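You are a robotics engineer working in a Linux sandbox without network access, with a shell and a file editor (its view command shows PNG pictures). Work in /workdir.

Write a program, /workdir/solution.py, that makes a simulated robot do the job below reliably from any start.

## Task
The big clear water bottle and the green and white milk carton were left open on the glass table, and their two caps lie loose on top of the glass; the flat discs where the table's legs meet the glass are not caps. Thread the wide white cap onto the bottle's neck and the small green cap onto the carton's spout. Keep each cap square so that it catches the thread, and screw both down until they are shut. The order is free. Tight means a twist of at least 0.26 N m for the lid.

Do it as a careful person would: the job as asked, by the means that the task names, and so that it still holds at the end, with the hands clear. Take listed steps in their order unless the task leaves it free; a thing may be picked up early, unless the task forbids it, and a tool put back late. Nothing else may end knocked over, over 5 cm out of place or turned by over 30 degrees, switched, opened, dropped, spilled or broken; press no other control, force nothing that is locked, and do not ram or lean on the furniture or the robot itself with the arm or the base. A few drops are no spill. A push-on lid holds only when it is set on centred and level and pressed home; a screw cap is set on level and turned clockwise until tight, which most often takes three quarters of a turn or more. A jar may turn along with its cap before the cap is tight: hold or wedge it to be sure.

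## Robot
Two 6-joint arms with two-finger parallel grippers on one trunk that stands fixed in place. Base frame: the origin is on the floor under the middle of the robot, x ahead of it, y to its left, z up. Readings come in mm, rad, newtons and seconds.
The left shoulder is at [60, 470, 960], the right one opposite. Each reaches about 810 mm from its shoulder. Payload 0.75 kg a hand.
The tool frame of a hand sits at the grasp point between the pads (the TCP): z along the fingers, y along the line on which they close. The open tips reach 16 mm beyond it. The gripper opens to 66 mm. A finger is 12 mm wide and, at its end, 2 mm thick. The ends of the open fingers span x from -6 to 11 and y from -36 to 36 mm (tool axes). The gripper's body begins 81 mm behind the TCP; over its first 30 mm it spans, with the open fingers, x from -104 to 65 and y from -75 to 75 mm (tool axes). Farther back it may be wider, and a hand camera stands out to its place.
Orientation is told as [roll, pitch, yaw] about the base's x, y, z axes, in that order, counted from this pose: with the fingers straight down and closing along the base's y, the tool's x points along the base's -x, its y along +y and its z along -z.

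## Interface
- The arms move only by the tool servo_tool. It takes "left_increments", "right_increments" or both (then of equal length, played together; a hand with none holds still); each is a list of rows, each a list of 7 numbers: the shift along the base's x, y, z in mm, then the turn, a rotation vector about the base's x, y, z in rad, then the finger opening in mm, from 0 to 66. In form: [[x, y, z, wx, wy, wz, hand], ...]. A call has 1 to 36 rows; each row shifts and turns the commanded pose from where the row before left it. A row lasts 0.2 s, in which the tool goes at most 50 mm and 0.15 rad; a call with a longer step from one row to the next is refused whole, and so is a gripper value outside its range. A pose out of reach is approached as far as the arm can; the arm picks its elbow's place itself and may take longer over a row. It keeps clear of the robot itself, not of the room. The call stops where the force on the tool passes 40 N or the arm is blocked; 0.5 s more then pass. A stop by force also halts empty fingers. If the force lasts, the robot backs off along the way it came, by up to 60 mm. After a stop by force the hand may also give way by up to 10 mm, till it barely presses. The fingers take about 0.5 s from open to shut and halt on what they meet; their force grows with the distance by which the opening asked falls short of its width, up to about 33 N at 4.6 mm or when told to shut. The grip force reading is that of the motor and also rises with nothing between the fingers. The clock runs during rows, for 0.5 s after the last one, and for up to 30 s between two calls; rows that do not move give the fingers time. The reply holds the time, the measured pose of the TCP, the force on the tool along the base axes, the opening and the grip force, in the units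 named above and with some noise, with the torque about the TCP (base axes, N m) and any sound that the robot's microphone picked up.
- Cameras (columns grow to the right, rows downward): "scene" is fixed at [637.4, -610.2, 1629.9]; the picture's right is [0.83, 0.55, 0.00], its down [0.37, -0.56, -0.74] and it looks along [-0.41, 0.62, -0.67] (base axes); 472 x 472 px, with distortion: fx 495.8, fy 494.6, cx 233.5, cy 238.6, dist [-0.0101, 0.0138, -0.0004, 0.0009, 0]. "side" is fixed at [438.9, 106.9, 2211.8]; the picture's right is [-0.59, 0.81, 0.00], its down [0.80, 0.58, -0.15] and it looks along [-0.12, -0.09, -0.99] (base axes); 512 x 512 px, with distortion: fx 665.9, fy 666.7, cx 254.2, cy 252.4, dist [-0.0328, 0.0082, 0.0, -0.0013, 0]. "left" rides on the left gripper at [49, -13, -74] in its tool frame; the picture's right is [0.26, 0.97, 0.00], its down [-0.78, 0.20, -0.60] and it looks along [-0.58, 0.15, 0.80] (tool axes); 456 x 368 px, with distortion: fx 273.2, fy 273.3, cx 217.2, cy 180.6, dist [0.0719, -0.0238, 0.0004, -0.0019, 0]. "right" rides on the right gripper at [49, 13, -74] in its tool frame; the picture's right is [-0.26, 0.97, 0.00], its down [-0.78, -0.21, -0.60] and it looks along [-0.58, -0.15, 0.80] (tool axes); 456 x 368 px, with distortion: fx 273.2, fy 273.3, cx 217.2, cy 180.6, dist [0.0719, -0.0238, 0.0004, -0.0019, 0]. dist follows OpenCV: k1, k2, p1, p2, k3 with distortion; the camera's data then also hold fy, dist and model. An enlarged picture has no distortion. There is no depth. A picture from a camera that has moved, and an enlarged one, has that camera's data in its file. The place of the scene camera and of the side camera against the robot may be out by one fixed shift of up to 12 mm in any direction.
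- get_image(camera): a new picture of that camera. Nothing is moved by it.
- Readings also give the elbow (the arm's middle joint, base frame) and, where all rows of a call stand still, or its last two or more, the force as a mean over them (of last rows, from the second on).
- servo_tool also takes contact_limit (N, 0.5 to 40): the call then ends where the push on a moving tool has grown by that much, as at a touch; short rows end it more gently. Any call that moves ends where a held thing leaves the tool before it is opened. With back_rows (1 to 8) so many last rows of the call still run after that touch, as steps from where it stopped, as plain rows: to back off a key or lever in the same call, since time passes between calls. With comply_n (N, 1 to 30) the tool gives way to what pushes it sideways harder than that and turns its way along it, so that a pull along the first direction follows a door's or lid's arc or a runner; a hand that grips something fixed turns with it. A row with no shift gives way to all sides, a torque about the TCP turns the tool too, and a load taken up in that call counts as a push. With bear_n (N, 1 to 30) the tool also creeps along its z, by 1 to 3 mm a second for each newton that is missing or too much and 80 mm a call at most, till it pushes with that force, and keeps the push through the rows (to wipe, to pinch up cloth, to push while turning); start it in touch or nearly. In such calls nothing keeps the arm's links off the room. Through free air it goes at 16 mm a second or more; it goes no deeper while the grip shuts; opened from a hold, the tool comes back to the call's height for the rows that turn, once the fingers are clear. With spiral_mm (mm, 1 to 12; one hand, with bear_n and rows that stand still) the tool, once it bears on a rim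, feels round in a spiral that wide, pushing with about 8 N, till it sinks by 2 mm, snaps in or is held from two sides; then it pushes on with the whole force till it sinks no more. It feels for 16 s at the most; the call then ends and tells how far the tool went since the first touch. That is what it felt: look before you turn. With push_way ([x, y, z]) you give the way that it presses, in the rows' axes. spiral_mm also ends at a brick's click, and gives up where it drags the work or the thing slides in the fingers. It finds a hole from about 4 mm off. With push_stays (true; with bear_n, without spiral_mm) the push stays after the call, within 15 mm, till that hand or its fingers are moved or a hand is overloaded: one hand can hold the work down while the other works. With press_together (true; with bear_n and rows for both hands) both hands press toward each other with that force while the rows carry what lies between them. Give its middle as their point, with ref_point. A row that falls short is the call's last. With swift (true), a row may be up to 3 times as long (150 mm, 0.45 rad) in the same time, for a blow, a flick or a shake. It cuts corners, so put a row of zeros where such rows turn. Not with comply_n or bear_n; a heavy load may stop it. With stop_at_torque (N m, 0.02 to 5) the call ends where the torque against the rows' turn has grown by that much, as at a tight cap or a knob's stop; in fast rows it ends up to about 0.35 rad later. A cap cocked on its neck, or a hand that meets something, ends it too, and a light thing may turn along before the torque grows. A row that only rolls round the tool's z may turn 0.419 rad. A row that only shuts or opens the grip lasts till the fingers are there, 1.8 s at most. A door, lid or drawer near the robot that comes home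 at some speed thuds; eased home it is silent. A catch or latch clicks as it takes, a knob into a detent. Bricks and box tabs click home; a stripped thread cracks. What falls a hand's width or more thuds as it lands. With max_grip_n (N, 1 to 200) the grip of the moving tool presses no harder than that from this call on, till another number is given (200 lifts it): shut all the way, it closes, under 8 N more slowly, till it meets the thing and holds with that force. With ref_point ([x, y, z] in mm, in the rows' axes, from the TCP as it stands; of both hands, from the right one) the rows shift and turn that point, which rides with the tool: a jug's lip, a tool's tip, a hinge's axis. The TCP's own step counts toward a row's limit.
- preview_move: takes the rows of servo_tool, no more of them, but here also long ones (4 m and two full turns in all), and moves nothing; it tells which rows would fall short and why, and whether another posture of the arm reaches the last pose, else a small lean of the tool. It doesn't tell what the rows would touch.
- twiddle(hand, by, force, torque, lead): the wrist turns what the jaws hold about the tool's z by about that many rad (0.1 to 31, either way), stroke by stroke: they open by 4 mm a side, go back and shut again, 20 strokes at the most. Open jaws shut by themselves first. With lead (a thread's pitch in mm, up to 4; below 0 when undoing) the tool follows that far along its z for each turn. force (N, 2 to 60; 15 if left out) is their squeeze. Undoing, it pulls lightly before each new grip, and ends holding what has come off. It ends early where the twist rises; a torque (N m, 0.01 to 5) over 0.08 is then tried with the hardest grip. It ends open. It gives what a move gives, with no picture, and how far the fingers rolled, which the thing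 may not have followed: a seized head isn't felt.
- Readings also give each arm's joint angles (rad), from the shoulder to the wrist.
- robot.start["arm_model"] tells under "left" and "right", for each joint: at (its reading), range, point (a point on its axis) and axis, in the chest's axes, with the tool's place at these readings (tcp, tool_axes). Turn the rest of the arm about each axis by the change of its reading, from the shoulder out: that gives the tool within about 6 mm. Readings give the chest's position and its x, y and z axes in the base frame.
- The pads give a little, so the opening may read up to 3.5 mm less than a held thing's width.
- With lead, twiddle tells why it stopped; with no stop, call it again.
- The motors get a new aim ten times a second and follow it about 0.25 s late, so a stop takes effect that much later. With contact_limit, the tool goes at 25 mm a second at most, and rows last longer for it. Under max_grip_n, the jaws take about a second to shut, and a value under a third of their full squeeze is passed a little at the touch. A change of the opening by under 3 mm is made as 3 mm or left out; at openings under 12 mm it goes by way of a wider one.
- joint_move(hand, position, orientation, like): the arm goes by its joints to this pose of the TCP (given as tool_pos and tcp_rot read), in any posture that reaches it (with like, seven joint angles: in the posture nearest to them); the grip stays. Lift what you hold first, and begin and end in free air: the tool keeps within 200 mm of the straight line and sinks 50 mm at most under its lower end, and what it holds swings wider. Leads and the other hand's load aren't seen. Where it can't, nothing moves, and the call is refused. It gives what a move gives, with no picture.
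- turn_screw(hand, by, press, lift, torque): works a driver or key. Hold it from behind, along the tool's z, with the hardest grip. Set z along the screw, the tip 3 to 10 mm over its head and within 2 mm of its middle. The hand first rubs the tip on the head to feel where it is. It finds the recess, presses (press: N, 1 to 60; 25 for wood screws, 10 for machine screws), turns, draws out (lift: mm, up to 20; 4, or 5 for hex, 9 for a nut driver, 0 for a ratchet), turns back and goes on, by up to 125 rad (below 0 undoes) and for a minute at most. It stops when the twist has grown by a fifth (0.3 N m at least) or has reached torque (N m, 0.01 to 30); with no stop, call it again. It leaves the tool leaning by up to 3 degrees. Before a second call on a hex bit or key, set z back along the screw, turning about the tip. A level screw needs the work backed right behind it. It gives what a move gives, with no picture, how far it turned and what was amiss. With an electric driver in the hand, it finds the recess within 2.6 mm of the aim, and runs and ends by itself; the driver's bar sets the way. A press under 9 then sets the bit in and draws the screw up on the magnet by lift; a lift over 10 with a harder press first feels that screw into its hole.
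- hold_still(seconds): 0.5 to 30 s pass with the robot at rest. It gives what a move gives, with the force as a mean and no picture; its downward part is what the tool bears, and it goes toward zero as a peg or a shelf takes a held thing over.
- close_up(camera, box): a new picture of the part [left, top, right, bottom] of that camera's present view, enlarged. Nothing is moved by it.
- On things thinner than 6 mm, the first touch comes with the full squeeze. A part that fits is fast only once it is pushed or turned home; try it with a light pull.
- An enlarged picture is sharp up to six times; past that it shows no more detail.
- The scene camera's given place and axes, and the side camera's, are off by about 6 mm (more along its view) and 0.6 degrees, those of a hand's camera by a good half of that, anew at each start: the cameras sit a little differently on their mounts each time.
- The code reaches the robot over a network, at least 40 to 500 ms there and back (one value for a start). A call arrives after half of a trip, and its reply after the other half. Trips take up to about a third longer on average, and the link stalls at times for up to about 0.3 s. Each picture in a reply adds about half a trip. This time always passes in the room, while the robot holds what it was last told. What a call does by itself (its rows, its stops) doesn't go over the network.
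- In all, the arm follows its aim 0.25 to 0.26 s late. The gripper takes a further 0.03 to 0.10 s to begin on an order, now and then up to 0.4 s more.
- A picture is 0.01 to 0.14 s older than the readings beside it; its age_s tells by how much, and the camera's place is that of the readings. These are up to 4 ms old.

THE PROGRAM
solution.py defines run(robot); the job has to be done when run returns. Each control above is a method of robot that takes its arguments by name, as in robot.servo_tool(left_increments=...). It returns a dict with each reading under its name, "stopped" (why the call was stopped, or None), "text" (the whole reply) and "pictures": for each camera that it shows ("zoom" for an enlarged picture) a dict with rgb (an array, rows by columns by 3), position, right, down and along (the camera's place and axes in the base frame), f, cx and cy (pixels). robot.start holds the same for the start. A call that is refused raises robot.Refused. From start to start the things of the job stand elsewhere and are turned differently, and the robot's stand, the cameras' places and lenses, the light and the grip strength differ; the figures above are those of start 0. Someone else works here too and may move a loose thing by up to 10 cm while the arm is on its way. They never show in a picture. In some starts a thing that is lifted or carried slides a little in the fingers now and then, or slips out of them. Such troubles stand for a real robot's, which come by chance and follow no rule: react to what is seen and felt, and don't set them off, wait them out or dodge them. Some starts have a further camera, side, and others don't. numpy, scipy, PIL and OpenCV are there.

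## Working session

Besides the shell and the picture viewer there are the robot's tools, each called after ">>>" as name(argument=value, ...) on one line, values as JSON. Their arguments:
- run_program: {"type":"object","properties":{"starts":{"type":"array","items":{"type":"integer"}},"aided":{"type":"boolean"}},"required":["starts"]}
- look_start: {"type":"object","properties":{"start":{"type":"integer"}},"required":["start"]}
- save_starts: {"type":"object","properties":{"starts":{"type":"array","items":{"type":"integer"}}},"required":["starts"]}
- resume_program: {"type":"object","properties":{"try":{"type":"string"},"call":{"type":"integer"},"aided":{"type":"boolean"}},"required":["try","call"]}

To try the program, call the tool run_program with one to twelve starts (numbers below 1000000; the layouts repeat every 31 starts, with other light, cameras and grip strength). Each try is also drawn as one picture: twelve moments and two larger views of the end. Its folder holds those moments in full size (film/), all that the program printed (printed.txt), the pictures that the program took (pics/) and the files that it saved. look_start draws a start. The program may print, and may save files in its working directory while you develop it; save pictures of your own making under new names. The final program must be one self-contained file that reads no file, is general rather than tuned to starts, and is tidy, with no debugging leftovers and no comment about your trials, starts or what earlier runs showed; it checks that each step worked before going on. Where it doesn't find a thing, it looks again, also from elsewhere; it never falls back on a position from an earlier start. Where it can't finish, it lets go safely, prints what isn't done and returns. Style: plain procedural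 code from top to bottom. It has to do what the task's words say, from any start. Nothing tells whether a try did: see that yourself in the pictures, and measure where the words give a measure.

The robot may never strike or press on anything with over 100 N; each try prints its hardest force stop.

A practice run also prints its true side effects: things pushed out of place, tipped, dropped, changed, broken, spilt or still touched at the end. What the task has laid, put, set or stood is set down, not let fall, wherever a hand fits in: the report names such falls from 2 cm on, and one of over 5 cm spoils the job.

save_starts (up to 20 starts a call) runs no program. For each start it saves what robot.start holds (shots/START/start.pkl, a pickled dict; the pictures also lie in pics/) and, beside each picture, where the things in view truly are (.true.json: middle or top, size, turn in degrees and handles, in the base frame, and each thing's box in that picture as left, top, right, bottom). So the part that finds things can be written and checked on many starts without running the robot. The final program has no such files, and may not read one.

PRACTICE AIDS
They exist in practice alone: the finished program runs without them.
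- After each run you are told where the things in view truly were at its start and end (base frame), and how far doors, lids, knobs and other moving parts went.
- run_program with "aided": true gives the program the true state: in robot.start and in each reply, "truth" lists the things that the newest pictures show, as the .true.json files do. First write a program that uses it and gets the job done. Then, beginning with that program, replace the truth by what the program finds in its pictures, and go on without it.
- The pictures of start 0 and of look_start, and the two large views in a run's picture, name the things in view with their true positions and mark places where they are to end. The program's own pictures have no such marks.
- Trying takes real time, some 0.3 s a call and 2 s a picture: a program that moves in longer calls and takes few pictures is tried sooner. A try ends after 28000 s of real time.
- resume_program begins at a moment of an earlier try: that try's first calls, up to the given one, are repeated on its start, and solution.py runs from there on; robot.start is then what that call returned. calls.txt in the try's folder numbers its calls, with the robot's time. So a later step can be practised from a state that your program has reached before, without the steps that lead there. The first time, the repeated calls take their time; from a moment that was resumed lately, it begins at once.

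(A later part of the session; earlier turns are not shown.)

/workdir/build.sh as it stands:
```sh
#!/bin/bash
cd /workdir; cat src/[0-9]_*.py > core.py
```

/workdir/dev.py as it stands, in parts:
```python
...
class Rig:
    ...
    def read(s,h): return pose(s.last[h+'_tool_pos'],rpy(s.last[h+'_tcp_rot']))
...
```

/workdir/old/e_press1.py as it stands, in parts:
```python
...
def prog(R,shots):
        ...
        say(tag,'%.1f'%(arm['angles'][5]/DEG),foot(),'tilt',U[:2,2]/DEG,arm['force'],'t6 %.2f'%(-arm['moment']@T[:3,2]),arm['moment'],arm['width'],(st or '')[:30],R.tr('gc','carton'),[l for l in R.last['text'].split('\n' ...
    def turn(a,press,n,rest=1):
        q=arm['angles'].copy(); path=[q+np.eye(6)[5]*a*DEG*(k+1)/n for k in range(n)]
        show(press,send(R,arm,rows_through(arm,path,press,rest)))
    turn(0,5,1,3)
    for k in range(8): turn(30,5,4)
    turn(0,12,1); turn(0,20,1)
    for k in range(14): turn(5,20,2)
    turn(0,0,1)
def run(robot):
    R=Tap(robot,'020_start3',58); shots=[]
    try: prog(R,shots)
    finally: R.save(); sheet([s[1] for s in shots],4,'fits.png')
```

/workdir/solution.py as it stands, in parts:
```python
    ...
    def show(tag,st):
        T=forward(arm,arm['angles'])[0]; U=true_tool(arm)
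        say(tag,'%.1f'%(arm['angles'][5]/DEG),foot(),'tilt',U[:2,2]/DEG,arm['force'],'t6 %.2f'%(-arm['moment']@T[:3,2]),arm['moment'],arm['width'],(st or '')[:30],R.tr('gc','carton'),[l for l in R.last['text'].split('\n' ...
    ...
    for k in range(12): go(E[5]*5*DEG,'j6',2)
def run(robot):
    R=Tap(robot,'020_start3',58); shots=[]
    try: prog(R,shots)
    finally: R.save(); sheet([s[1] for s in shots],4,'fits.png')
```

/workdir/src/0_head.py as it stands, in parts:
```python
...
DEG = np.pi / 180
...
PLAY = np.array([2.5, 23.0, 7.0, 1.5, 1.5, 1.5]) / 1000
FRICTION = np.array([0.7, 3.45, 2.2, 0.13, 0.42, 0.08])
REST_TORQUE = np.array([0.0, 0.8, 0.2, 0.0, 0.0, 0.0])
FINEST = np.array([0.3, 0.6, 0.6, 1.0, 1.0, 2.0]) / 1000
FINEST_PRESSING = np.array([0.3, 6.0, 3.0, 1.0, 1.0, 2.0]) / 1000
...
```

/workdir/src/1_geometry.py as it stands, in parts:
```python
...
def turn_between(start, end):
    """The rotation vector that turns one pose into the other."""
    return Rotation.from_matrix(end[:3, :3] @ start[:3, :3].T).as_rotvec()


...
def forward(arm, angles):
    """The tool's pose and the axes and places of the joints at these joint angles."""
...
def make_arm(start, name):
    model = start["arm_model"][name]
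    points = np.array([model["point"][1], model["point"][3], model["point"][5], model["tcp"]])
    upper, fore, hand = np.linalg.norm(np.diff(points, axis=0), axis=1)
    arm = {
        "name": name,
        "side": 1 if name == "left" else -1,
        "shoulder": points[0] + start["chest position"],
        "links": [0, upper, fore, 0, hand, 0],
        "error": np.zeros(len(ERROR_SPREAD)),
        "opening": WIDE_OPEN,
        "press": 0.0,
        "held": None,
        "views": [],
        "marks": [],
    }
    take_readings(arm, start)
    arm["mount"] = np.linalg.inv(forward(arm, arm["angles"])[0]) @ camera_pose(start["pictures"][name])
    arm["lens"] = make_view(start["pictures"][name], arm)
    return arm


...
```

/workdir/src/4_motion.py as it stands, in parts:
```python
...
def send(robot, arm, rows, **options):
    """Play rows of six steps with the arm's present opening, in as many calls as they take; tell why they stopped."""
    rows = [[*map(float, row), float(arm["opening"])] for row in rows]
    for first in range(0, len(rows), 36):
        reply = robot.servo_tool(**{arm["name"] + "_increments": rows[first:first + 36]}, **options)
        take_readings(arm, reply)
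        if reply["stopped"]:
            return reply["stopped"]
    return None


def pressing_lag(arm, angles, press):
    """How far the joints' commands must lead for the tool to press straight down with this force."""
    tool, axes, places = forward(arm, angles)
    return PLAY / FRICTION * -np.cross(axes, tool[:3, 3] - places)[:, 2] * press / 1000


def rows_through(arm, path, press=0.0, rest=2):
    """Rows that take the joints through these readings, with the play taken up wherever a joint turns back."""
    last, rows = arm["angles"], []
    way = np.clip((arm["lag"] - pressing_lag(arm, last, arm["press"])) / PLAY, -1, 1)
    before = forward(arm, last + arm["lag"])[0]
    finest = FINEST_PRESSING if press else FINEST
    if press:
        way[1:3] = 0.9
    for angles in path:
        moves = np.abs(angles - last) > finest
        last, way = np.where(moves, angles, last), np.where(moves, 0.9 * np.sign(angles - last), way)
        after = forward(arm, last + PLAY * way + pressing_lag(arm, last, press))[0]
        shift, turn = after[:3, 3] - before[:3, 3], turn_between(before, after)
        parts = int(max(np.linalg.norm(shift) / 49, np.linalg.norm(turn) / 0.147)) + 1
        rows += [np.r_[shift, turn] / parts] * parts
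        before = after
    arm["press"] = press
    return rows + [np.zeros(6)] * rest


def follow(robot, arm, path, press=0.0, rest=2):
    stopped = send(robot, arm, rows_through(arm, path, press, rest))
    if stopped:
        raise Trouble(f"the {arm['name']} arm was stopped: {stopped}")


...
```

>>> resume_program(try="020_start3", call=58, aided=true)

```text
start 3: the program crashed; ended at 132 s after 15 calls; force stops 1, the hardest at 40 N; side effects: milk/cap is still touched; picture: runs/024_start3/film.png
truly, at the start (base frame, mm): big water bottle middle [430.0, 0.0, 894.0], turned -90.0 degrees; milk carton middle [467.0, 146.0, 866.0], turned -35.0 degrees; lid middle [310.0, -130.0, 764.0], turned -90.0 degrees; lid middle [290.0, 100.0, 755.0], turned -90.0 degrees
truly, at the end (base frame, mm): big water bottle middle [430.0, 0.0, 894.0], turned -90.0 degrees; milk carton middle [468.0, 150.0, 867.0], turned -44.0 degrees; lid middle [470.0, 148.0, 982.0], turned -111.0 degrees; lid middle [310.0, -130.0, 764.0], turned -90.0 degrees
[  -7.33   67.09 -109.24   37.49   99.8  4177.73] lag [   8.27  -38.91  115.7   -38.25 -101.15   11.24] est [-0.66 30.71 15.24 -1.61 -0.09  0.66]
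[69|126] j2 74.5 [ 4.14 -0.08 -7.84] tilt [-1.45  3.81] [ 13.9 -11.   17.1] t6 0.07 [ 0.1  -0.08  0.06] 26.3  gc[470, 148, 982] y-106 t2 carton[468, 150, 867] y-44 t1 
        dq [  -7.82   64.12 -103.58   38.07   95.58 4184.07] lag [  8.76 -23.95 110.05 -38.83 -96.93   4.9 ] est [-1.06 38.79 14.64 -1.55 -0.03  1.24]
[70|127] j2 74.6 [ 4.34 -0.38 -7.94] tilt [-1.44  3.8 ] [ 18.6 -13.7  24.8] t6 0.02 [0.04 0.13 0.03] 26.3  gc[470, 148, 982] y-106 t2 carton[468, 150, 867] y-44 t1 
        dq [  -8.05   65.95 -106.54   38.19   96.53 4185.96] lag [  8.98 -13.78 113.   -38.95 -97.89   3.02] est [-2.92 58.02 21.24  0.56 -0.46  0.3 ]
[71|129] j2 74.5 [ 4.14 -0.05 -7.98] tilt [-1.35  4.02] [-3.7  4.7 14.5] t6 0.02 [-0.42 -0.42 -0.03] 26.3  gc[470, 148, 982] y-107 t2 carton[468, 150, 867] y-44 t1 
        dq [  -9.29   65.11 -104.76   42.02   96.77 4185.23] lag [ 10.22  -0.94 111.23 -42.78 -98.13   3.74] est [-2.29 66.06 15.08  0.61  2.11  0.43]
[72|130] j2 74.7 [ 4.35 -0.25 -7.99] tilt [-1.29  3.99] [-0.9  1.3 23.3] t6 -0.01 [-0.21 -0.32 -0.05] 26.3  gc[470, 148, 982] y-107 t2 carton[468, 150, 867] y-44 t1 
        dq [  -9.48   65.44 -105.37   42.39   95.92 4187.13] lag [ 10.41  10.73 111.84 -43.15 -97.27   1.85] est [-0.78 90.71 22.88 -0.46  1.37 -0.22]
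[73|132] j6 78.8 [ 4.54 -0.05 -7.9 ] tilt [-1.15  3.93] [ 15.1 -12.   10.8] t6 -0.08 [ 0.14  0.27 -0.05] 26.1 stopped in row 4 (left hand):  gc[470, 148, 982] y-111 t2 carton[468, 150, 867] y-44 t1 
        dq [  -9.07   63.08 -101.51   42.99   91.88 4260.14] lag [ 10.    13.09 107.98 -43.75 -93.23  16.1 ] est [-1.13 13.93  8.5   0.85 -1.04 -1.52]
Traceback (most recent call last):
  File "solution.py", line 58, in run
    try: prog(R,shots)
         ~~~~^^^^^^^^^
  File "solution.py", line 55, in prog
    for k in range(12): go(E[5]*5*DEG,'j6',2)
                        ~~^^^^^^^^^^^^^^^^^^^
  File "solution.py", line 50, in go
    if st: raise Trouble(st)
           ^^^^^^^^^^^^^^^^^
core.Trouble: stopped in row 4 (left hand): the force on the tool passed its limit at 40 N (the readings are from after the stop); the commanded pose is now the measured one
```

```bash
cd /workdir; sed -n '/^\[58/,$p' runs/024_start3/printed.txt | cut -c1-200 | head -46
```

```text
[58|102] [ 0.42 -0.04  1.66] -> [ 0.47 -0.35 -5.21] [ 23.3 -20.    8.9] gc[467, 147, 984] y136 t0 carton[467, 147, 867] y-35 t0
[  0.93 -11.83   6.47  -0.76  -1.35   0.18] [-0.69  0.82  0.66  0.05  1.66 -2.88] [[   0.      0.      0.  ]
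 [   0.      0.      0.  ]
 [ 172.21 -143.02  208.4 ]
 [ 402.05 -333.89  235.33]
 [ 402.05 -333.89  235.33]
 [ 409.3  -326.2    35.9 ]]
[59|108] j2 -165.2 [-0.03 -0.07 -5.44] tilt [-0.11  0.04] [11.8 -9.3  7.5] t6 -0.01 [0.04 0.22 0.  ] 26.3  gc[467, 147, 984] y136 t0 carton[467, 147, 867] y-35 t0 
        dq [-0.62 -6.83 12.65  1.14 -9.3   1.  ] lag [ 1.55 15.   -6.19 -1.9   7.94 -0.82] est [-0.73  7.86  6.57  1.26 -0.7  -0.18]
[60|110] j2 -165.3 [-0.32 -0.17 -5.56] tilt [0.05 0.01] [ 16.7 -13.8  19.2] t6 -0.02 [0.45 0.47 0.02] 26.3  gc[466, 147, 984] y136 t0 carton[466, 147, 867] y-35 t0 
        dq [ -1.68 -10.28  19.07   2.57 -14.64  -0.23] lag [  2.62  38.46 -12.61  -3.33  13.29   0.41] est [-0.17 38.04 17.23 -0.53 -2.32 -0.31]
[61|112] j6 -135.2 [ 0.84  1.7  -5.8 ] tilt [-0.64 -0.5 ] [-14.9  13.1  -2.9] t6 0.03 [-0.06 -0.54  0.01] 26.3  gc[468, 148, 984] y106 t1 carton[467, 148, 867] y-35 t0 
        dq [  6.62  -8.26  16.4  -11.88 -10.13 524.35] lag [-5.69 36.43 -9.94 11.12  8.78 -0.57] est [-1.28 26.29 -0.58 -3.41  1.63  0.51]
[62|113] j6 -104.6 [ 2.12  1.65 -5.73] tilt [-1.74 -0.79] [-1.5  0.9  6.9] t6 0.04 [ 0.17 -0.26  0.04] 26.3  gc[469, 148, 984] y76 t1 carton[467, 149, 867] y-39 t1 
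        dq [  13.      7.36  -10.92  -27.78   13.59 1058.51] lag [-12.07  20.82  17.39  27.02 -14.95 -11.13] est [ 0.46 32.15  7.35 -3.44  0.34  0.83]
[63|115] j6 -74.8 [ 2.42  2.27 -6.11] tilt [-3.2  -0.31] [-21.7  17.2  -5.8] t6 0.05 [-0.46 -0.68  0.03] 26.3  gc[468, 148, 983] y46 t1 carton[467, 149, 867] y-41 t1 
        dq [  17.27   30.63  -50.09  -37.03   54.86 1578.22] lag [-16.34  -2.46  56.55  36.27 -56.21  -7.24] est [ 0.29 28.14 -1.98 -0.8   2.92  0.85]
[64|117] j6 -44.8 [ 2.75  2.09 -6.45] tilt [-3.96  0.54] [-21.8  17.5  -5.5] t6 0.09 [-0.27 -0.58  0.07] 26.3  gc[468, 148, 983] y16 t1 carton[467, 149, 867] y-41 t1 
        dq [  16.22   51.06  -84.84  -33.62   88.79 2102.76] lag [-15.29 -22.89  91.3   32.86 -90.15  -8.18] est [ 0.02 29.39 -1.28 -1.85  2.21  1.68]
[65|119] j6 -15.3 [ 3.94  2.79 -6.82] tilt [-4.23  1.89] [-14.5  12.5  -2.6] t6 0.08 [ 0.09 -0.32  0.05] 26.3  gc[469, 150, 983] y-14 t1 carton[467, 150, 867] y-41 t1 
        dq [  13.54   72.7  -121.98  -17.94  122.51 2617.2 ] lag [ -12.61  -44.52  128.44   17.18 -123.86    0.97] est [-1.17 25.8   0.71 -3.18  0.69  1.41]
[66|121] j6 14.4 [ 5.05  3.08 -6.87] tilt [-3.68  3.12] [-23.2  20.4  -6.4] t6 0.06 [-0.17 -0.75  0.  ] 26.3  gc[470, 151, 983] y-44 t2 carton[468, 150, 867] y-41 t1 
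        dq [   7.95   82.48 -139.35    4.98  135.7  3136.28] lag [  -7.01  -54.3   145.82   -5.73 -137.06    5.5 ] est [-2.14 30.4  -1.1  -3.91  2.46  1.22]
[67|123] j6 44.5 [ 5.02  0.62 -7.4 ] tilt [-2.57  3.81] [ 17.3 -13.3  16.8] t6 0.08 [ 0.22 -0.11  0.07] 26.3  gc[470, 149, 982] y-75 t2 carton[468, 149, 867] y-42 t1 
        dq [  -2.38   82.36 -137.55   26.29  126.43 3660.29] lag [   3.31  -54.19  144.01  -27.05 -127.79    5.09] est [-1.67 31.67 13.49 -2.85 -0.21  1.53]
[68|124] j6 74.1 [ 4.35 -0.08 -7.73] tilt [-1.54  3.83] [ 21.3 -17.5  19.1] t6 0.04 [ 0.12 -0.07  0.03] 26.3  gc[470, 148, 982] y-105 t2 carton[468, 150, 867] y-44 t1 
        dq [  -7.33   67.09 -109.24   37.49   99.8  4177.73] lag [   8.27  -38.91  115.7   -38.25 -101.15   11.24] est [-0.66 30.71 15.24 -1.61 -0.09  0.66]
[69|126] j2 74.5 [ 4.14 -0.08 -7.84] tilt [-1.45  3.81] [ 13.9 -11.   17.1] t6 0.07 [ 0.1  -0.08  0.06] 26.3  gc[470, 148, 982] y-106 t2 carton[468, 150, 867] y-44 t1 
        dq [  -7.82   64.12 -103.58   38.07   95.58 4184.07] lag [  8.76 -23.95 110.05 -38.83 -96.93   4.9 ] est [-1.06 38.79 14.64 -1.55 -0.03  1.24]
[70|127] j2 74.6 [ 4.34 -0.38 -7.94] tilt [-1.44  3.8 ] [ 18.6 -13.7  24.8] t6 0.02 [0.04 0.13 0.03] 26.3  gc[470, 148, 982] y-106 t2 carton[468, 150, 867] y-44 t1 
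        dq [  -8.05   65.95 -106.54   38.19   96.53 4185.96] lag [  8.98 -13.78 113.   -38.95 -97.89   3.02] est [-2.92 58.02 21.24  0.56 -0.46  0.3 ]
[71|129] j2 74.5 [ 4.14 -0.05 -7.98] tilt [-1.35  4.02] [-3.7  4.7 14.5] t6 0.02 [-0.42 -0.42 -0.03] 26.3  gc[470, 148, 982] y-107 t2 carton[468, 150, 867] y-44 t1 
        dq [  -9.29   65.11 -104.76   42.02   96.77 4185.23] lag [ 10.22  -0.94 111.23 -42.78 -98.13   3.74] est [-2.29 66.06 15.08  0.61  2.11  0.43]
[72|130] j2 74.7 [ 4.35 -0.25 -7.99] tilt [-1.29  3.99] [-0.9  1.3 23.3] t6 -0.01 [-0.21 -0.32 -0.05] 26.3  gc[470, 148, 982] y-107 t2 carton[468, 150, 867] y-44 t1 
        dq [  -9.48   65.44 -105.37   42.39   95.92 4187.13] lag [ 10.41  10.73 111.84 -43.15 -97.27   1.85] est [-0.78 90.71 22.88 -0.46  1.37 -0.22]
[73|132] j6 78.8 [ 4.54 -0.05 -7.9 ] tilt [-1.15  3.93] [ 15.1 -12.   10.8] t6 -0.08 [ 0.14  0.27 -0.05] 26.1 stopped in row 4 (left hand):  gc[470, 148, 982] y-111 t2 carton[468, 150, 867] y-44 t1 
        dq [  -9.07   63.08 -101.51   42.99   91.88 4260.14] lag [ 10.    13.09 107.98 -43.75 -93.23  16.1 ] est [-1.13 13.93  8.5   0.85 -1.04 -1.52]
Traceback (most recent call last):
  File "solution.py", line 58, in run
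    try: prog(R,shots)
         ~~~~^^^^^^^^^
  File "solution.py", line 55, in prog
```

```bash
cd /workdir; python - <<'E'
p='src/4_motion.py'; s=open(p).read()
a=s.index('def rows_through'); b=s.index('def follow')
s=s[:a]+'''def rows_through(arm, path, press=0.0, rest=2):
    """Rows that take the joints through these readings, with the play taken up wherever a joint turns back.

    In free air the present command is told from the motors' torques; while the tool presses, it is carried on.
    """
    if not arm["pressing"]:
        arm["aim"], arm["command"] = arm["angles"], arm["angles"] + arm["lag"] - SAG
        arm["way"] = np.array([0, 0.9, 0.9, 0, 0, 0]) if press else np.clip(arm["lag"] / PLAY, -1, 1)
    arm["pressing"], rows = press > 0, []
    for angles in path:
        moves = np.abs(angles - arm["aim"]) > (FINEST_PRESSING if press else FINEST)
        arm["way"] = np.where(moves, 0.9 * np.sign(angles - arm["aim"]), arm["way"])
        arm["aim"] = np.where(moves, angles, arm["aim"])
        before = forward(arm, arm["command"])[0]
        arm["command"] = arm["aim"] + PLAY * arm["way"] + pressing_lag(arm, arm["aim"], press) - SAG
        after = forward(arm, arm["command"])[0]
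        shift, turn = after[:3, 3] - before[:3, 3], turn_between(before, after)
        parts = int(max(np.linalg.norm(shift) / (10 if press else 49), np.linalg.norm(turn) / 0.147)) + 1
        rows += [np.r_[shift, turn] / parts] * parts
    return rows + [np.zeros(6)] * rest


'''+s[b:]
s=s.replace('''        if reply["stopped"]:
''','''        if reply["stopped"]:
            arm["pressing"] = False
''')
open(p,'w').write(s)
p='src/1_geometry.py'; s=open(p).read()
s=s.replace('"press": 0.0,','"pressing": False,')
open(p,'w').write(s)
p='src/0_head.py'; s=open(p).read()
s=s.replace('''FRICTION =''','''SAG = np.array([0.0, 24.0, 7.0, 0.0, 0.0, 0.0]) / 1000
FRICTION =''')
open(p,'w').write(s)
s=open('old/e_press1.py').read()
a=s.index("    def turn(a,press"); b=s.index("def run(robot)")
s=s[:a]+'''    q=arm['angles'].copy()
    def turn(a,press,n,rest=1):
        path=[q+np.eye(6)[5]*a*DEG*(k+1)/n for k in range(n)]; q[:]=path[-1]
        show(press,send(R,arm,rows_through(arm,path,press,rest))); print('        dq',(arm['angles']-q)*1000)
    turn(0,4,1,3)
    for k in range(8): turn(30,4,4)
    turn(0,10,1); turn(0,15,1); turn(0,18,1)
    for k in range(7): turn(8,18,2,0)
    turn(0,0,1)
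'''+s[b:]
open('solution.py','w').write(s)
E
./build.sh
```

```text
(no output)
```

>>> resume_program(try="020_start3", call=58, aided=true)

```text
start 3: the program ran to its end; ended at 135 s after 20 calls; force stops 1, the hardest at 40 N; side effects: milk was pushed out of place; milk/cap is still touched; picture: runs/025_start3/film.png
truly, at the start (base frame, mm): big water bottle middle [430.0, 0.0, 894.0], turned -90.0 degrees; milk carton middle [467.0, 146.0, 866.0], turned -35.0 degrees; lid middle [310.0, -130.0, 764.0], turned -90.0 degrees; lid middle [290.0, 100.0, 755.0], turned -90.0 degrees
truly, at the end (base frame, mm): big water bottle middle [430.0, 0.0, 894.0], turned -90.0 degrees; milk carton middle [465.0, 147.0, 867.0], turned -68.0 degrees; lid middle [465.0, 148.0, 981.0], turned -162.0 degrees; lid middle [310.0, -130.0, 764.0], turned -90.0 degrees
      dq [ -1.75  16.15 -18.83   8.77  27.59  -5.22]
[68|123] 10 74.7 [ 1.   -1.08 -8.12] tilt [-0.99  1.34] [-6.1  6.1 15.2] t6 0.05 [0.15 0.25 0.07] 26.3  gc[467, 147, 981] y-104 t1 carton[467, 146, 867] y-39 t0 
        dq [ -2.01  14.51 -15.61   9.37  23.86  -1.52]
[69|125] 15 74.9 [ 1.71 -1.49 -8.61] tilt [-0.92  1.19] [-0.2 -0.1 22.9] t6 0.07 [0.2  0.16 0.08] 26.3  gc[467, 146, 981] y-105 t0 carton[467, 146, 866] y-39 t0 
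        dq [ -1.23  15.72 -16.14   8.02  20.5    2.06]
[70|126] 18 74.9 [ 1.71 -1.39 -8.71] tilt [-0.92  1.19] [ 4.  -3.7 31.3] t6 -0.08 [ 0.16  0.37 -0.05] 26.3  gc[467, 146, 981] y-105 t0 carton[467, 146, 866] y-39 t0 
        dq [ -1.09  15.32 -15.11   8.01  19.86   2.17]
[71|127] 18 82.1 [ 2.13 -1.57 -8.32] tilt [-0.71  1.09] [-0.7  0.1  1.7] t6 -0.04 [ 0.    0.07 -0.04] 26.3 stopped in row 2 (left hand):  gc[468, 146, 981] y-113 t0 carton[468, 146, 867] y-39 t0 
        dq [ -1.06  14.53 -15.05   9.07  16.72 -10.53]
[72|129] 18 90.1 [ 0.81 -1.54 -8.5 ] tilt [-0.72  0.37] [ 1.9 -0.3 13.1] t6 0.16 [ 0.09 -0.12  0.16] 26.3  gc[467, 146, 981] y-121 t0 carton[467, 146, 866] y-40 t0 
        dq [  1.48   1.43   8.52  -0.87  -1.49 -11.32]
[73|130] 18 98.1 [-0.42 -1.58 -8.68] tilt [-0.79  0.29] [ 2.8 -2.9 14.2] t6 0.18 [ 0.14 -0.11  0.18] 26.3  gc[466, 146, 981] y-129 t0 carton[466, 146, 867] y-43 t0 
        dq [  0.81  -2.3   15.64  -2.7   -4.8  -12.11]
[74|131] 18 105.9 [-0.83 -1.17 -8.77] tilt [-0.91  0.38] [-4.1  2.  10.9] t6 0.26 [-0.11 -0.29  0.24] 26.3  gc[465, 147, 981] y-137 t0 carton[465, 147, 866] y-47 t0 
        dq [  1.09  -1.41  14.42  -2.91  -1.85 -15.58]
[75|132] 18 113.4 [-1.1  -0.74 -8.86] tilt [-0.99  0.41] [-1.7  1.5 12.5] t6 0.30 [0.09 0.1  0.31] 26.3  gc[465, 147, 981] y-145 t0 carton[465, 147, 866] y-51 t0 
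        dq [  1.54  -1.37  14.68  -3.24  -0.76 -23.87]
[76|133] 18 121.6 [-0.88  0.51 -8.73] tilt [-1.15  0.43] [-4.5  3.9  8.9] t6 0.28 [-0.01 -0.03  0.28] 26.3  gc[466, 148, 981] y-153 t0 carton[466, 148, 866] y-59 t0 
        dq [  4.24  -0.71  13.16  -4.75   2.53 -19.84]
[77|134] 18 130.0 [-0.84  1.22 -8.71] tilt [-1.4   0.63] [-11.2  11.1   6.1] t6 0.23 [ 0.09 -0.25  0.22] 26.3  gc[466, 149, 981] y-161 t0 carton[466, 149, 866] y-67 t0 
        dq [  5.22   4.31   4.44  -4.69  11.78 -13.13]
[78|135] 0 130.8 [-1.04  0.7  -8.38] tilt [-1.37  0.38] [  1.1   0.5 -11.4] t6 0.08 [ 0.16 -0.1   0.08] 26.3  gc[466, 148, 981] y-162 t1 carton[465, 148, 867] y-68 t0 
        dq [ 5.43  2.08  7.2  -7.84  8.19  0.78]
```

```bash
cd /workdir; sed -n '/^\[58/,$p' runs/025_start3/printed.txt | cut -c1-200 | head -46
```

```text
[58|102] [ 0.42 -0.04  1.66] -> [ 0.47 -0.35 -5.21] [ 23.3 -20.    8.9] gc[467, 147, 984] y136 t0 carton[467, 147, 867] y-35 t0
[59|109] 4 -165.2 [-0.53 -0.07 -5.54] tilt [-0.11  0.04] [-7.6  7.6  4.6] t6 -0.03 [-0.42 -0.22 -0.05] 26.3  gc[466, 147, 984] y136 t0 carton[466, 147, 866] y-35 t0 
        dq [ -1.23  -8.88  16.56   1.14 -11.12   0.29]
[60|111] 4 -135.5 [-0.24  0.28 -5.81] tilt [-0.18 -0.08] [ 0.1 -0.5 11.8] t6 0.06 [ 0.22 -0.02  0.07] 26.3  gc[466, 147, 984] y106 t0 carton[466, 147, 867] y-35 t0 
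        dq [ -1.01  -9.9   19.26  -1.2  -13.15  -3.9 ]
[61|112] 4 -105.4 [ 0.57  0.57 -6.19] tilt [-0.4  -0.04] [-8.5  7.1  6.4] t6 0.03 [ 0.2  -0.15  0.03] 26.3  gc[467, 147, 983] y76 t1 carton[467, 147, 867] y-35 t0 
        dq [-0.15 -6.82 15.16 -3.06 -8.73 -1.9 ]
[62|114] 4 -75.1 [ 1.86 -0.   -6.33] tilt [-0.73 -0.29] [-11.9   9.8   2.8] t6 0.06 [-0.25 -0.39  0.04] 26.3  gc[468, 146, 983] y45 t1 carton[467, 147, 867] y-35 t0 
        dq [ 2.67 -1.89  7.   -9.99 -3.73  3.35]
[63|116] 4 -45.1 [ 2.   -0.49 -6.5 ] tilt [-1.26 -0.05] [-19.6  16.   -2.3] t6 0.05 [-0.78 -0.43  0.02] 26.3  gc[467, 146, 983] y16 t1 carton[467, 146, 867] y-35 t0 
        dq [  3.34   6.63  -7.3  -12.58  12.     3.44]
[64|117] 4 -15.2 [ 1.65 -1.   -6.97] tilt [-1.66  0.06] [ 0.1 -0.3  9.4] t6 0.03 [-0.12  0.32  0.04] 26.3  gc[467, 146, 983] y-13 t1 carton[467, 146, 867] y-36 t0 
        dq [  4.23  10.36 -12.2  -15.35  19.73   0.11]
[65|119] 4 14.7 [ 1.5  -1.26 -7.3 ] tilt [-1.71  0.35] [-16.5  12.5   1.8] t6 0.06 [-0.41  0.01  0.06] 26.3  gc[466, 146, 982] y-43 t1 carton[467, 147, 867] y-37 t0 
        dq [  3.8   13.05 -15.8  -11.92  24.49  -1.05]
[66|120] 4 44.7 [ 1.19 -1.06 -7.7 ] tilt [-1.5   0.91] [-17.2  15.1   1.7] t6 0.03 [-0.36  0.04  0.03] 26.3  gc[466, 147, 982] y-74 t1 carton[467, 146, 867] y-39 t0 
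        dq [  1.45  15.22 -18.26  -2.04  28.11  -0.85]
[67|122] 4 74.5 [ 0.9  -0.98 -8.02] tilt [-1.11  1.39] [ 1.3  0.3 10.7] t6 0.03 [0.3  0.46 0.07] 26.3  gc[467, 147, 981] y-104 t1 carton[467, 147, 867] y-39 t0 
        dq [ -1.75  16.15 -18.83   8.77  27.59  -5.22]
[68|123] 10 74.7 [ 1.   -1.08 -8.12] tilt [-0.99  1.34] [-6.1  6.1 15.2] t6 0.05 [0.15 0.25 0.07] 26.3  gc[467, 147, 981] y-104 t1 carton[467, 146, 867] y-39 t0 
        dq [ -2.01  14.51 -15.61   9.37  23.86  -1.52]
[69|125] 15 74.9 [ 1.71 -1.49 -8.61] tilt [-0.92  1.19] [-0.2 -0.1 22.9] t6 0.07 [0.2  0.16 0.08] 26.3  gc[467, 146, 981] y-105 t0 carton[467, 146, 866] y-39 t0 
        dq [ -1.23  15.72 -16.14   8.02  20.5    2.06]
[70|126] 18 74.9 [ 1.71 -1.39 -8.71] tilt [-0.92  1.19] [ 4.  -3.7 31.3] t6 -0.08 [ 0.16  0.37 -0.05] 26.3  gc[467, 146, 981] y-105 t0 carton[467, 146, 866] y-39 t0 
        dq [ -1.09  15.32 -15.11   8.01  19.86   2.17]
[71|127] 18 82.1 [ 2.13 -1.57 -8.32] tilt [-0.71  1.09] [-0.7  0.1  1.7] t6 -0.04 [ 0.    0.07 -0.04] 26.3 stopped in row 2 (left hand):  gc[468, 146, 981] y-113 t0 carton[468, 146, 867] y-39 t0 
        dq [ -1.06  14.53 -15.05   9.07  16.72 -10.53]
[72|129] 18 90.1 [ 0.81 -1.54 -8.5 ] tilt [-0.72  0.37] [ 1.9 -0.3 13.1] t6 0.16 [ 0.09 -0.12  0.16] 26.3  gc[467, 146, 981] y-121 t0 carton[467, 146, 866] y-40 t0 
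        dq [  1.48   1.43   8.52  -0.87  -1.49 -11.32]
[73|130] 18 98.1 [-0.42 -1.58 -8.68] tilt [-0.79  0.29] [ 2.8 -2.9 14.2] t6 0.18 [ 0.14 -0.11  0.18] 26.3  gc[466, 146, 981] y-129 t0 carton[466, 146, 867] y-43 t0 
        dq [  0.81  -2.3   15.64  -2.7   -4.8  -12.11]
[74|131] 18 105.9 [-0.83 -1.17 -8.77] tilt [-0.91  0.38] [-4.1  2.  10.9] t6 0.26 [-0.11 -0.29  0.24] 26.3  gc[465, 147, 981] y-137 t0 carton[465, 147, 866] y-47 t0 
        dq [  1.09  -1.41  14.42  -2.91  -1.85 -15.58]
[75|132] 18 113.4 [-1.1  -0.74 -8.86] tilt [-0.99  0.41] [-1.7  1.5 12.5] t6 0.30 [0.09 0.1  0.31] 26.3  gc[465, 147, 981] y-145 t0 carton[465, 147, 866] y-51 t0 
        dq [  1.54  -1.37  14.68  -3.24  -0.76 -23.87]
[76|133] 18 121.6 [-0.88  0.51 -8.73] tilt [-1.15  0.43] [-4.5  3.9  8.9] t6 0.28 [-0.01 -0.03  0.28] 26.3  gc[466, 148, 981] y-153 t0 carton[466, 148, 866] y-59 t0 
        dq [  4.24  -0.71  13.16  -4.75   2.53 -19.84]
[77|134] 18 130.0 [-0.84  1.22 -8.71] tilt [-1.4   0.63] [-11.2  11.1   6.1] t6 0.23 [ 0.09 -0.25  0.22] 26.3  gc[466, 149, 981] y-161 t0 carton[466, 149, 866] y-67 t0 
        dq [  5.22   4.31   4.44  -4.69  11.78 -13.13]
[78|135] 0 130.8 [-1.04  0.7  -8.38] tilt [-1.37  0.38] [  1.1   0.5 -11.4] t6 0.08 [ 0.16 -0.1   0.08] 26.3  gc[466, 148, 981] y-162 t1 carton[465, 148, 867] y-68 t0 
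        dq [ 5.43  2.08  7.2  -7.84  8.19  0.78]
```

```bash
cd /workdir; ls; cat build.sh; wc -l src/*.py; cat src/0_head.py src/1_geometry.py
```

```text
__pycache__
att.pkl
attfit.py
attfit2.py
ba.py
build.sh
cal0.py
calls.py
core.py
cover.py
cover2.py
det.py
dev.py
fm.py
ft.py
geo.py
geo2.py
hooks.py
jerr.py
jtau.py
kin.py
layouts.py
lines.py
old
pics
pics.py
plan0.py
ps.py
runs
sc.pkl
sc1.py
sc2.py
sh.pkl
sh2.pkl
sheet.py
shots
solution.py
src
start0
tab.py
tap.py
v
walk.py
wk.py
wk2.py
wk3.py
zs.py
#!/bin/bash
cd /workdir; cat src/[0-9]_*.py > core.py
   65 src/0_head.py
  111 src/1_geometry.py
  194 src/2_vision.py
   76 src/3_calibration.py
  137 src/4_motion.py
  103 src/5_looking.py
   64 src/6_job.py
  750 total
"""Screw the green cap onto the milk carton and the white cap onto the water bottle.

Lengths are in mm and angles in rad, in the base frame. A round thing's place is the middle of its top.
The hand cameras find the things, and also show how the arms truly lie against their readings.
"""
import cv2
import numpy as np
from scipy.spatial.transform import Rotation

DEG = np.pi / 180
UP = np.array([0.0, 0.0, 1.0])
FINGERS_DOWN = np.diag([-1.0, 1.0, -1.0])
TABLE = 750.0
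TABLE_CORNER, CELL, CELLS = np.array([180.0, -400.0]), 2.0, (252, 420)

# The arm: waist, shoulder, elbow, forearm, wrist and roll; at zero it points straight up.
JOINT_AXES = np.eye(3)[[2, 1, 1, 2, 1, 2]]
LOWEST = np.array([-2.0, -1.2, 0.55, -2.9, 0.35, -2.9])
HIGHEST = np.array([2.0, 1.35, 2.6, 2.9, 2.12, 2.9])
PLAY = np.array([2.5, 23.0, 7.0, 1.5, 1.5, 1.5]) / 1000
SAG = np.array([0.0, 24.0, 7.0, 0.0, 0.0, 0.0]) / 1000
FRICTION = np.array([0.7, 3.45, 2.2, 0.13, 0.42, 0.08])
REST_TORQUE = np.array([0.0, 0.8, 0.2, 0.0, 0.0, 0.0])
FINEST = np.array([0.3, 0.6, 0.6, 1.0, 1.0, 2.0]) / 1000
FINEST_PRESSING = np.array([0.3, 6.0, 3.0, 1.0, 1.0, 2.0]) / 1000
ERROR_SPREAD = np.r_[np.array([1.2, 0.4, 0.4, 2.5, 2.0, 2.5]) * DEG, [0.3 * DEG] * 3, [3.5] * 3]
WIDE_OPEN = 66.0
FINGERTIPS = 16.0

# Balls (x, y, z, radius in the tool frame) that cover the gripper's body and one shut finger.
HAND_BALLS = np.array([(0, y, -103, 26) for y in (-52, -18, 18, 52)] + [(48, y, -88, 24) for y in (-16, 16)]
                      + [(-88, 0, -115, 30), (-50, 0, -115, 28), (0, 0, -135, 42), (0, 0, -170, 38), (0, 0, -200, 38)])
FINGER_BALLS = np.array([(0, 1, 10, 6), (2, 6, -12, 11), (3, 12, -35, 17), (3, 16, -60, 22)])
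FINGER_CORNERS = np.array([(x, y, 17) for x in (-7, 7) for y in (0, 3)] + [(x, y, -52) for x in (-18, 25) for y in (0, 35)])
DECK_FRONT, DECK_TOP = 205.0, 833.0
ABOVE_CAPS = 1010.0
PARKED = np.array([240.0, 0.0, 200.0])

# Poses of the left hand (x, y, z, lean and roll in degrees) that overlook the table; the right one mirrors them.
LOOKOUTS = [(260, 90, 1300, 40, -140), (290, 150, 1340, 50, -150), (410, 330, 1310, 55, 150), (400, 100, 1230, 35, 140)]

# Views of a neck, in degrees: the hand's least lean, its azimuth from the arm's, and its roll.
STUDIES = [(0, 0, 130), (35, 25, 60), (0, 0, -130), (35, -25, -30), (0, 0, 0)]

# An outline is that of a stack of circles (radius, height), across which a colour measure falls (1) or rises (-1).
WHITE_CAP = {"outlines": [([(22.7, -28.1), (22.7, -1.1), (21.4, 0.0)], "white", 1)], "height": TABLE + 28.2}
GREEN_CAP = {"outlines": [([(13.55, -11.8), (12.85, -1.7), (11.7, 0.0)], "green", 1)], "height": TABLE + 11.3}
COLLAR = {"outlines": [([(22.75, -2.0), (22.75, -0.4)], "white", 1), ([(19.8, 0.0)], "white", -1)], "height": TABLE + 260.6}
SPOUT = {"outlines": [([(16.15, -10.1)], "white", 1), ([(16.15, -10.1)], "green", -1), ([(9.4, 0.0)], "white", -1)],
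         "height": TABLE + 232.7}

# rim: the mouth's height over the neck's mark. body: cylinders (radius, top) that cover the vessel.
# pinch: where along the tool's z the cap is held. tip_gap: how far the fingertips stay above the cap's foot.
CARTON = {"name": "carton", "cap": GREEN_CAP, "neck": SPOUT, "cap_height": 11.8, "cap_width": 27.0, "rim": 0.0,
          "body": [(49, 978), (16, 992)], "opening": 45.0, "pinch": 11.0, "tip_gap": 1.5}
BOTTLE = {"name": "bottle", "cap": WHITE_CAP, "neck": COLLAR, "cap_height": 28.5, "cap_width": 46.0, "rim": 28.0,
          "body": [(75, 955), (58, 975), (42, 995), (24, 1046)], "opening": WIDE_OPEN, "pinch": 3.0, "tip_gap": 4.0}
IN_SIGHT = np.array([8.0, 0.0, 95.0])
BACK_OFF = 45.0
HEIGHT_SPREAD = 2.0
EDGE_STEP = 0.06


class Trouble(Exception):
    """A step did not work; the text tells which."""


# ---------------------------------------------------------------- geometry and kinematics

def rotation(vector):
    return cv2.Rodrigues(np.asarray(vector, float))[0]


def turn_between(start, end):
    """The rotation vector that turns one pose into the other."""
    return Rotation.from_matrix(end[:3, :3] @ start[:3, :3].T).as_rotvec()


def pose(position, matrix):
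    result = np.eye(4)
    result[:3, :3], result[:3, 3] = matrix, position
    return result


def carried(frame, points):
    """Points given in a frame, in the axes that the frame itself is given in."""
    return np.asarray(points, float) @ frame[:3, :3].T + frame[:3, 3]


def shifted(frame, shift):
    return pose(frame[:3, 3] + shift, frame[:3, :3])


def tool_pose(position, azimuth, lean, roll=0.0):
    """The tool with its fingers leaning from straight down toward the azimuth."""
    return pose(position, rotation(UP * azimuth) @ rotation([0, -lean, 0]) @ FINGERS_DOWN @ rotation(UP * roll))


def bearing(arm, place):
    """The azimuth from the arm's shoulder to a place."""
    return np.arctan2(place[1] - arm["shoulder"][1], place[0] - arm["shoulder"][0])


def forward(arm, angles):
    """The tool's pose and the axes and places of the joints at these joint angles."""
    place, turn, axes, places = arm["shoulder"], np.eye(3), [], []
    for axis, angle, length in zip(JOINT_AXES, angles, arm["links"]):
        axes.append(turn @ axis)
        places.append(place)
        turn = turn @ rotation(axis * angle)
        place = place + length * turn[:, 2]
    return pose(place, turn), np.array(axes), np.array(places)


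def inverse(arm, tool):
    """The joint angles that give this pose; out of reach, the elbow comes out straight."""
    _, upper, fore, _, hand, _ = arm["links"]
    wrist = tool[:3, 3] - hand * tool[:3, 2] - arm["shoulder"]
    elbow = np.arccos(np.clip((wrist @ wrist - upper ** 2 - fore ** 2) / (2 * upper * fore), -1, 1))
    waist = np.arctan2(wrist[1], wrist[0])
    shoulder = np.arctan2(np.hypot(*wrist[:2]), wrist[2]) - np.arctan2(fore * np.sin(elbow), upper + fore * np.cos(elbow))
    rest = (rotation(UP * waist) @ rotation([0, shoulder + elbow, 0])).T @ tool[:3, :3]
    return np.array([waist, shoulder, elbow, np.arctan2(rest[1, 2], rest[0, 2]),
                     np.arccos(np.clip(rest[2, 2], -1, 1)), np.arctan2(rest[2, 1], -rest[2, 0])])


def make_arm(start, name):
    model = start["arm_model"][name]
    points = np.array([model["point"][1], model["point"][3], model["point"][5], model["tcp"]])
    upper, fore, hand = np.linalg.norm(np.diff(points, axis=0), axis=1)
    arm = {
        "name": name,
        "side": 1 if name == "left" else -1,
        "shoulder": points[0] + start["chest position"],
        "links": [0, upper, fore, 0, hand, 0],
        "error": np.zeros(len(ERROR_SPREAD)),
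        "opening": WIDE_OPEN,
        "pressing": False,
        "held": None,
        "views": [],
        "marks": [],
    }
    take_readings(arm, start)
    arm["mount"] = np.linalg.inv(forward(arm, arm["angles"])[0]) @ camera_pose(start["pictures"][name])
    arm["lens"] = make_view(start["pictures"][name], arm)
    return arm


def take_readings(arm, reply):
    """Note the joint angles, the grip, and from the motors' torques how far each joint trails its command."""
    name = arm["name"]
    turn = Rotation.from_euler("xyz", reply[name + "_tcp_rot"]).as_matrix()
    arm["angles"] = inverse(arm, pose(reply[name + "_tool_pos"], turn @ FINGERS_DOWN))
    arm["width"], arm["force"], arm["moment"] = (np.array(reply[name + key]) for key in ("_width", "_force", "_moment"))
    _, axes, places = forward(arm, arm["angles"])
    torques = np.r_[np.cross(axes[:3], places[4] - places[:3]) @ arm["force"] / 1000, axes[3:] @ arm["moment"]]
    arm["lag"] = PLAY * (REST_TORQUE - torques) / FRICTION


def camera_pose(picture):
    axes = np.array([picture["right"], picture["down"], picture["along"]]).T
    return pose(picture["position"], Rotation.from_matrix(axes).as_matrix())


def true_tool(arm, angles=None):
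    """Where the tool truly is at these joint readings, or at the present ones."""
    return forward(arm, (arm["angles"] if angles is None else angles) + arm["error"][:6])[0]


def true_camera(arm, angles):
    return true_tool(arm, angles) @ pose(arm["error"][9:], rotation(arm["error"][6:9])) @ arm["mount"]


def readings_at(arm, tool):
    """What the joints read when the tool truly has this pose."""
    return inverse(arm, tool) - arm["error"][:6]
```

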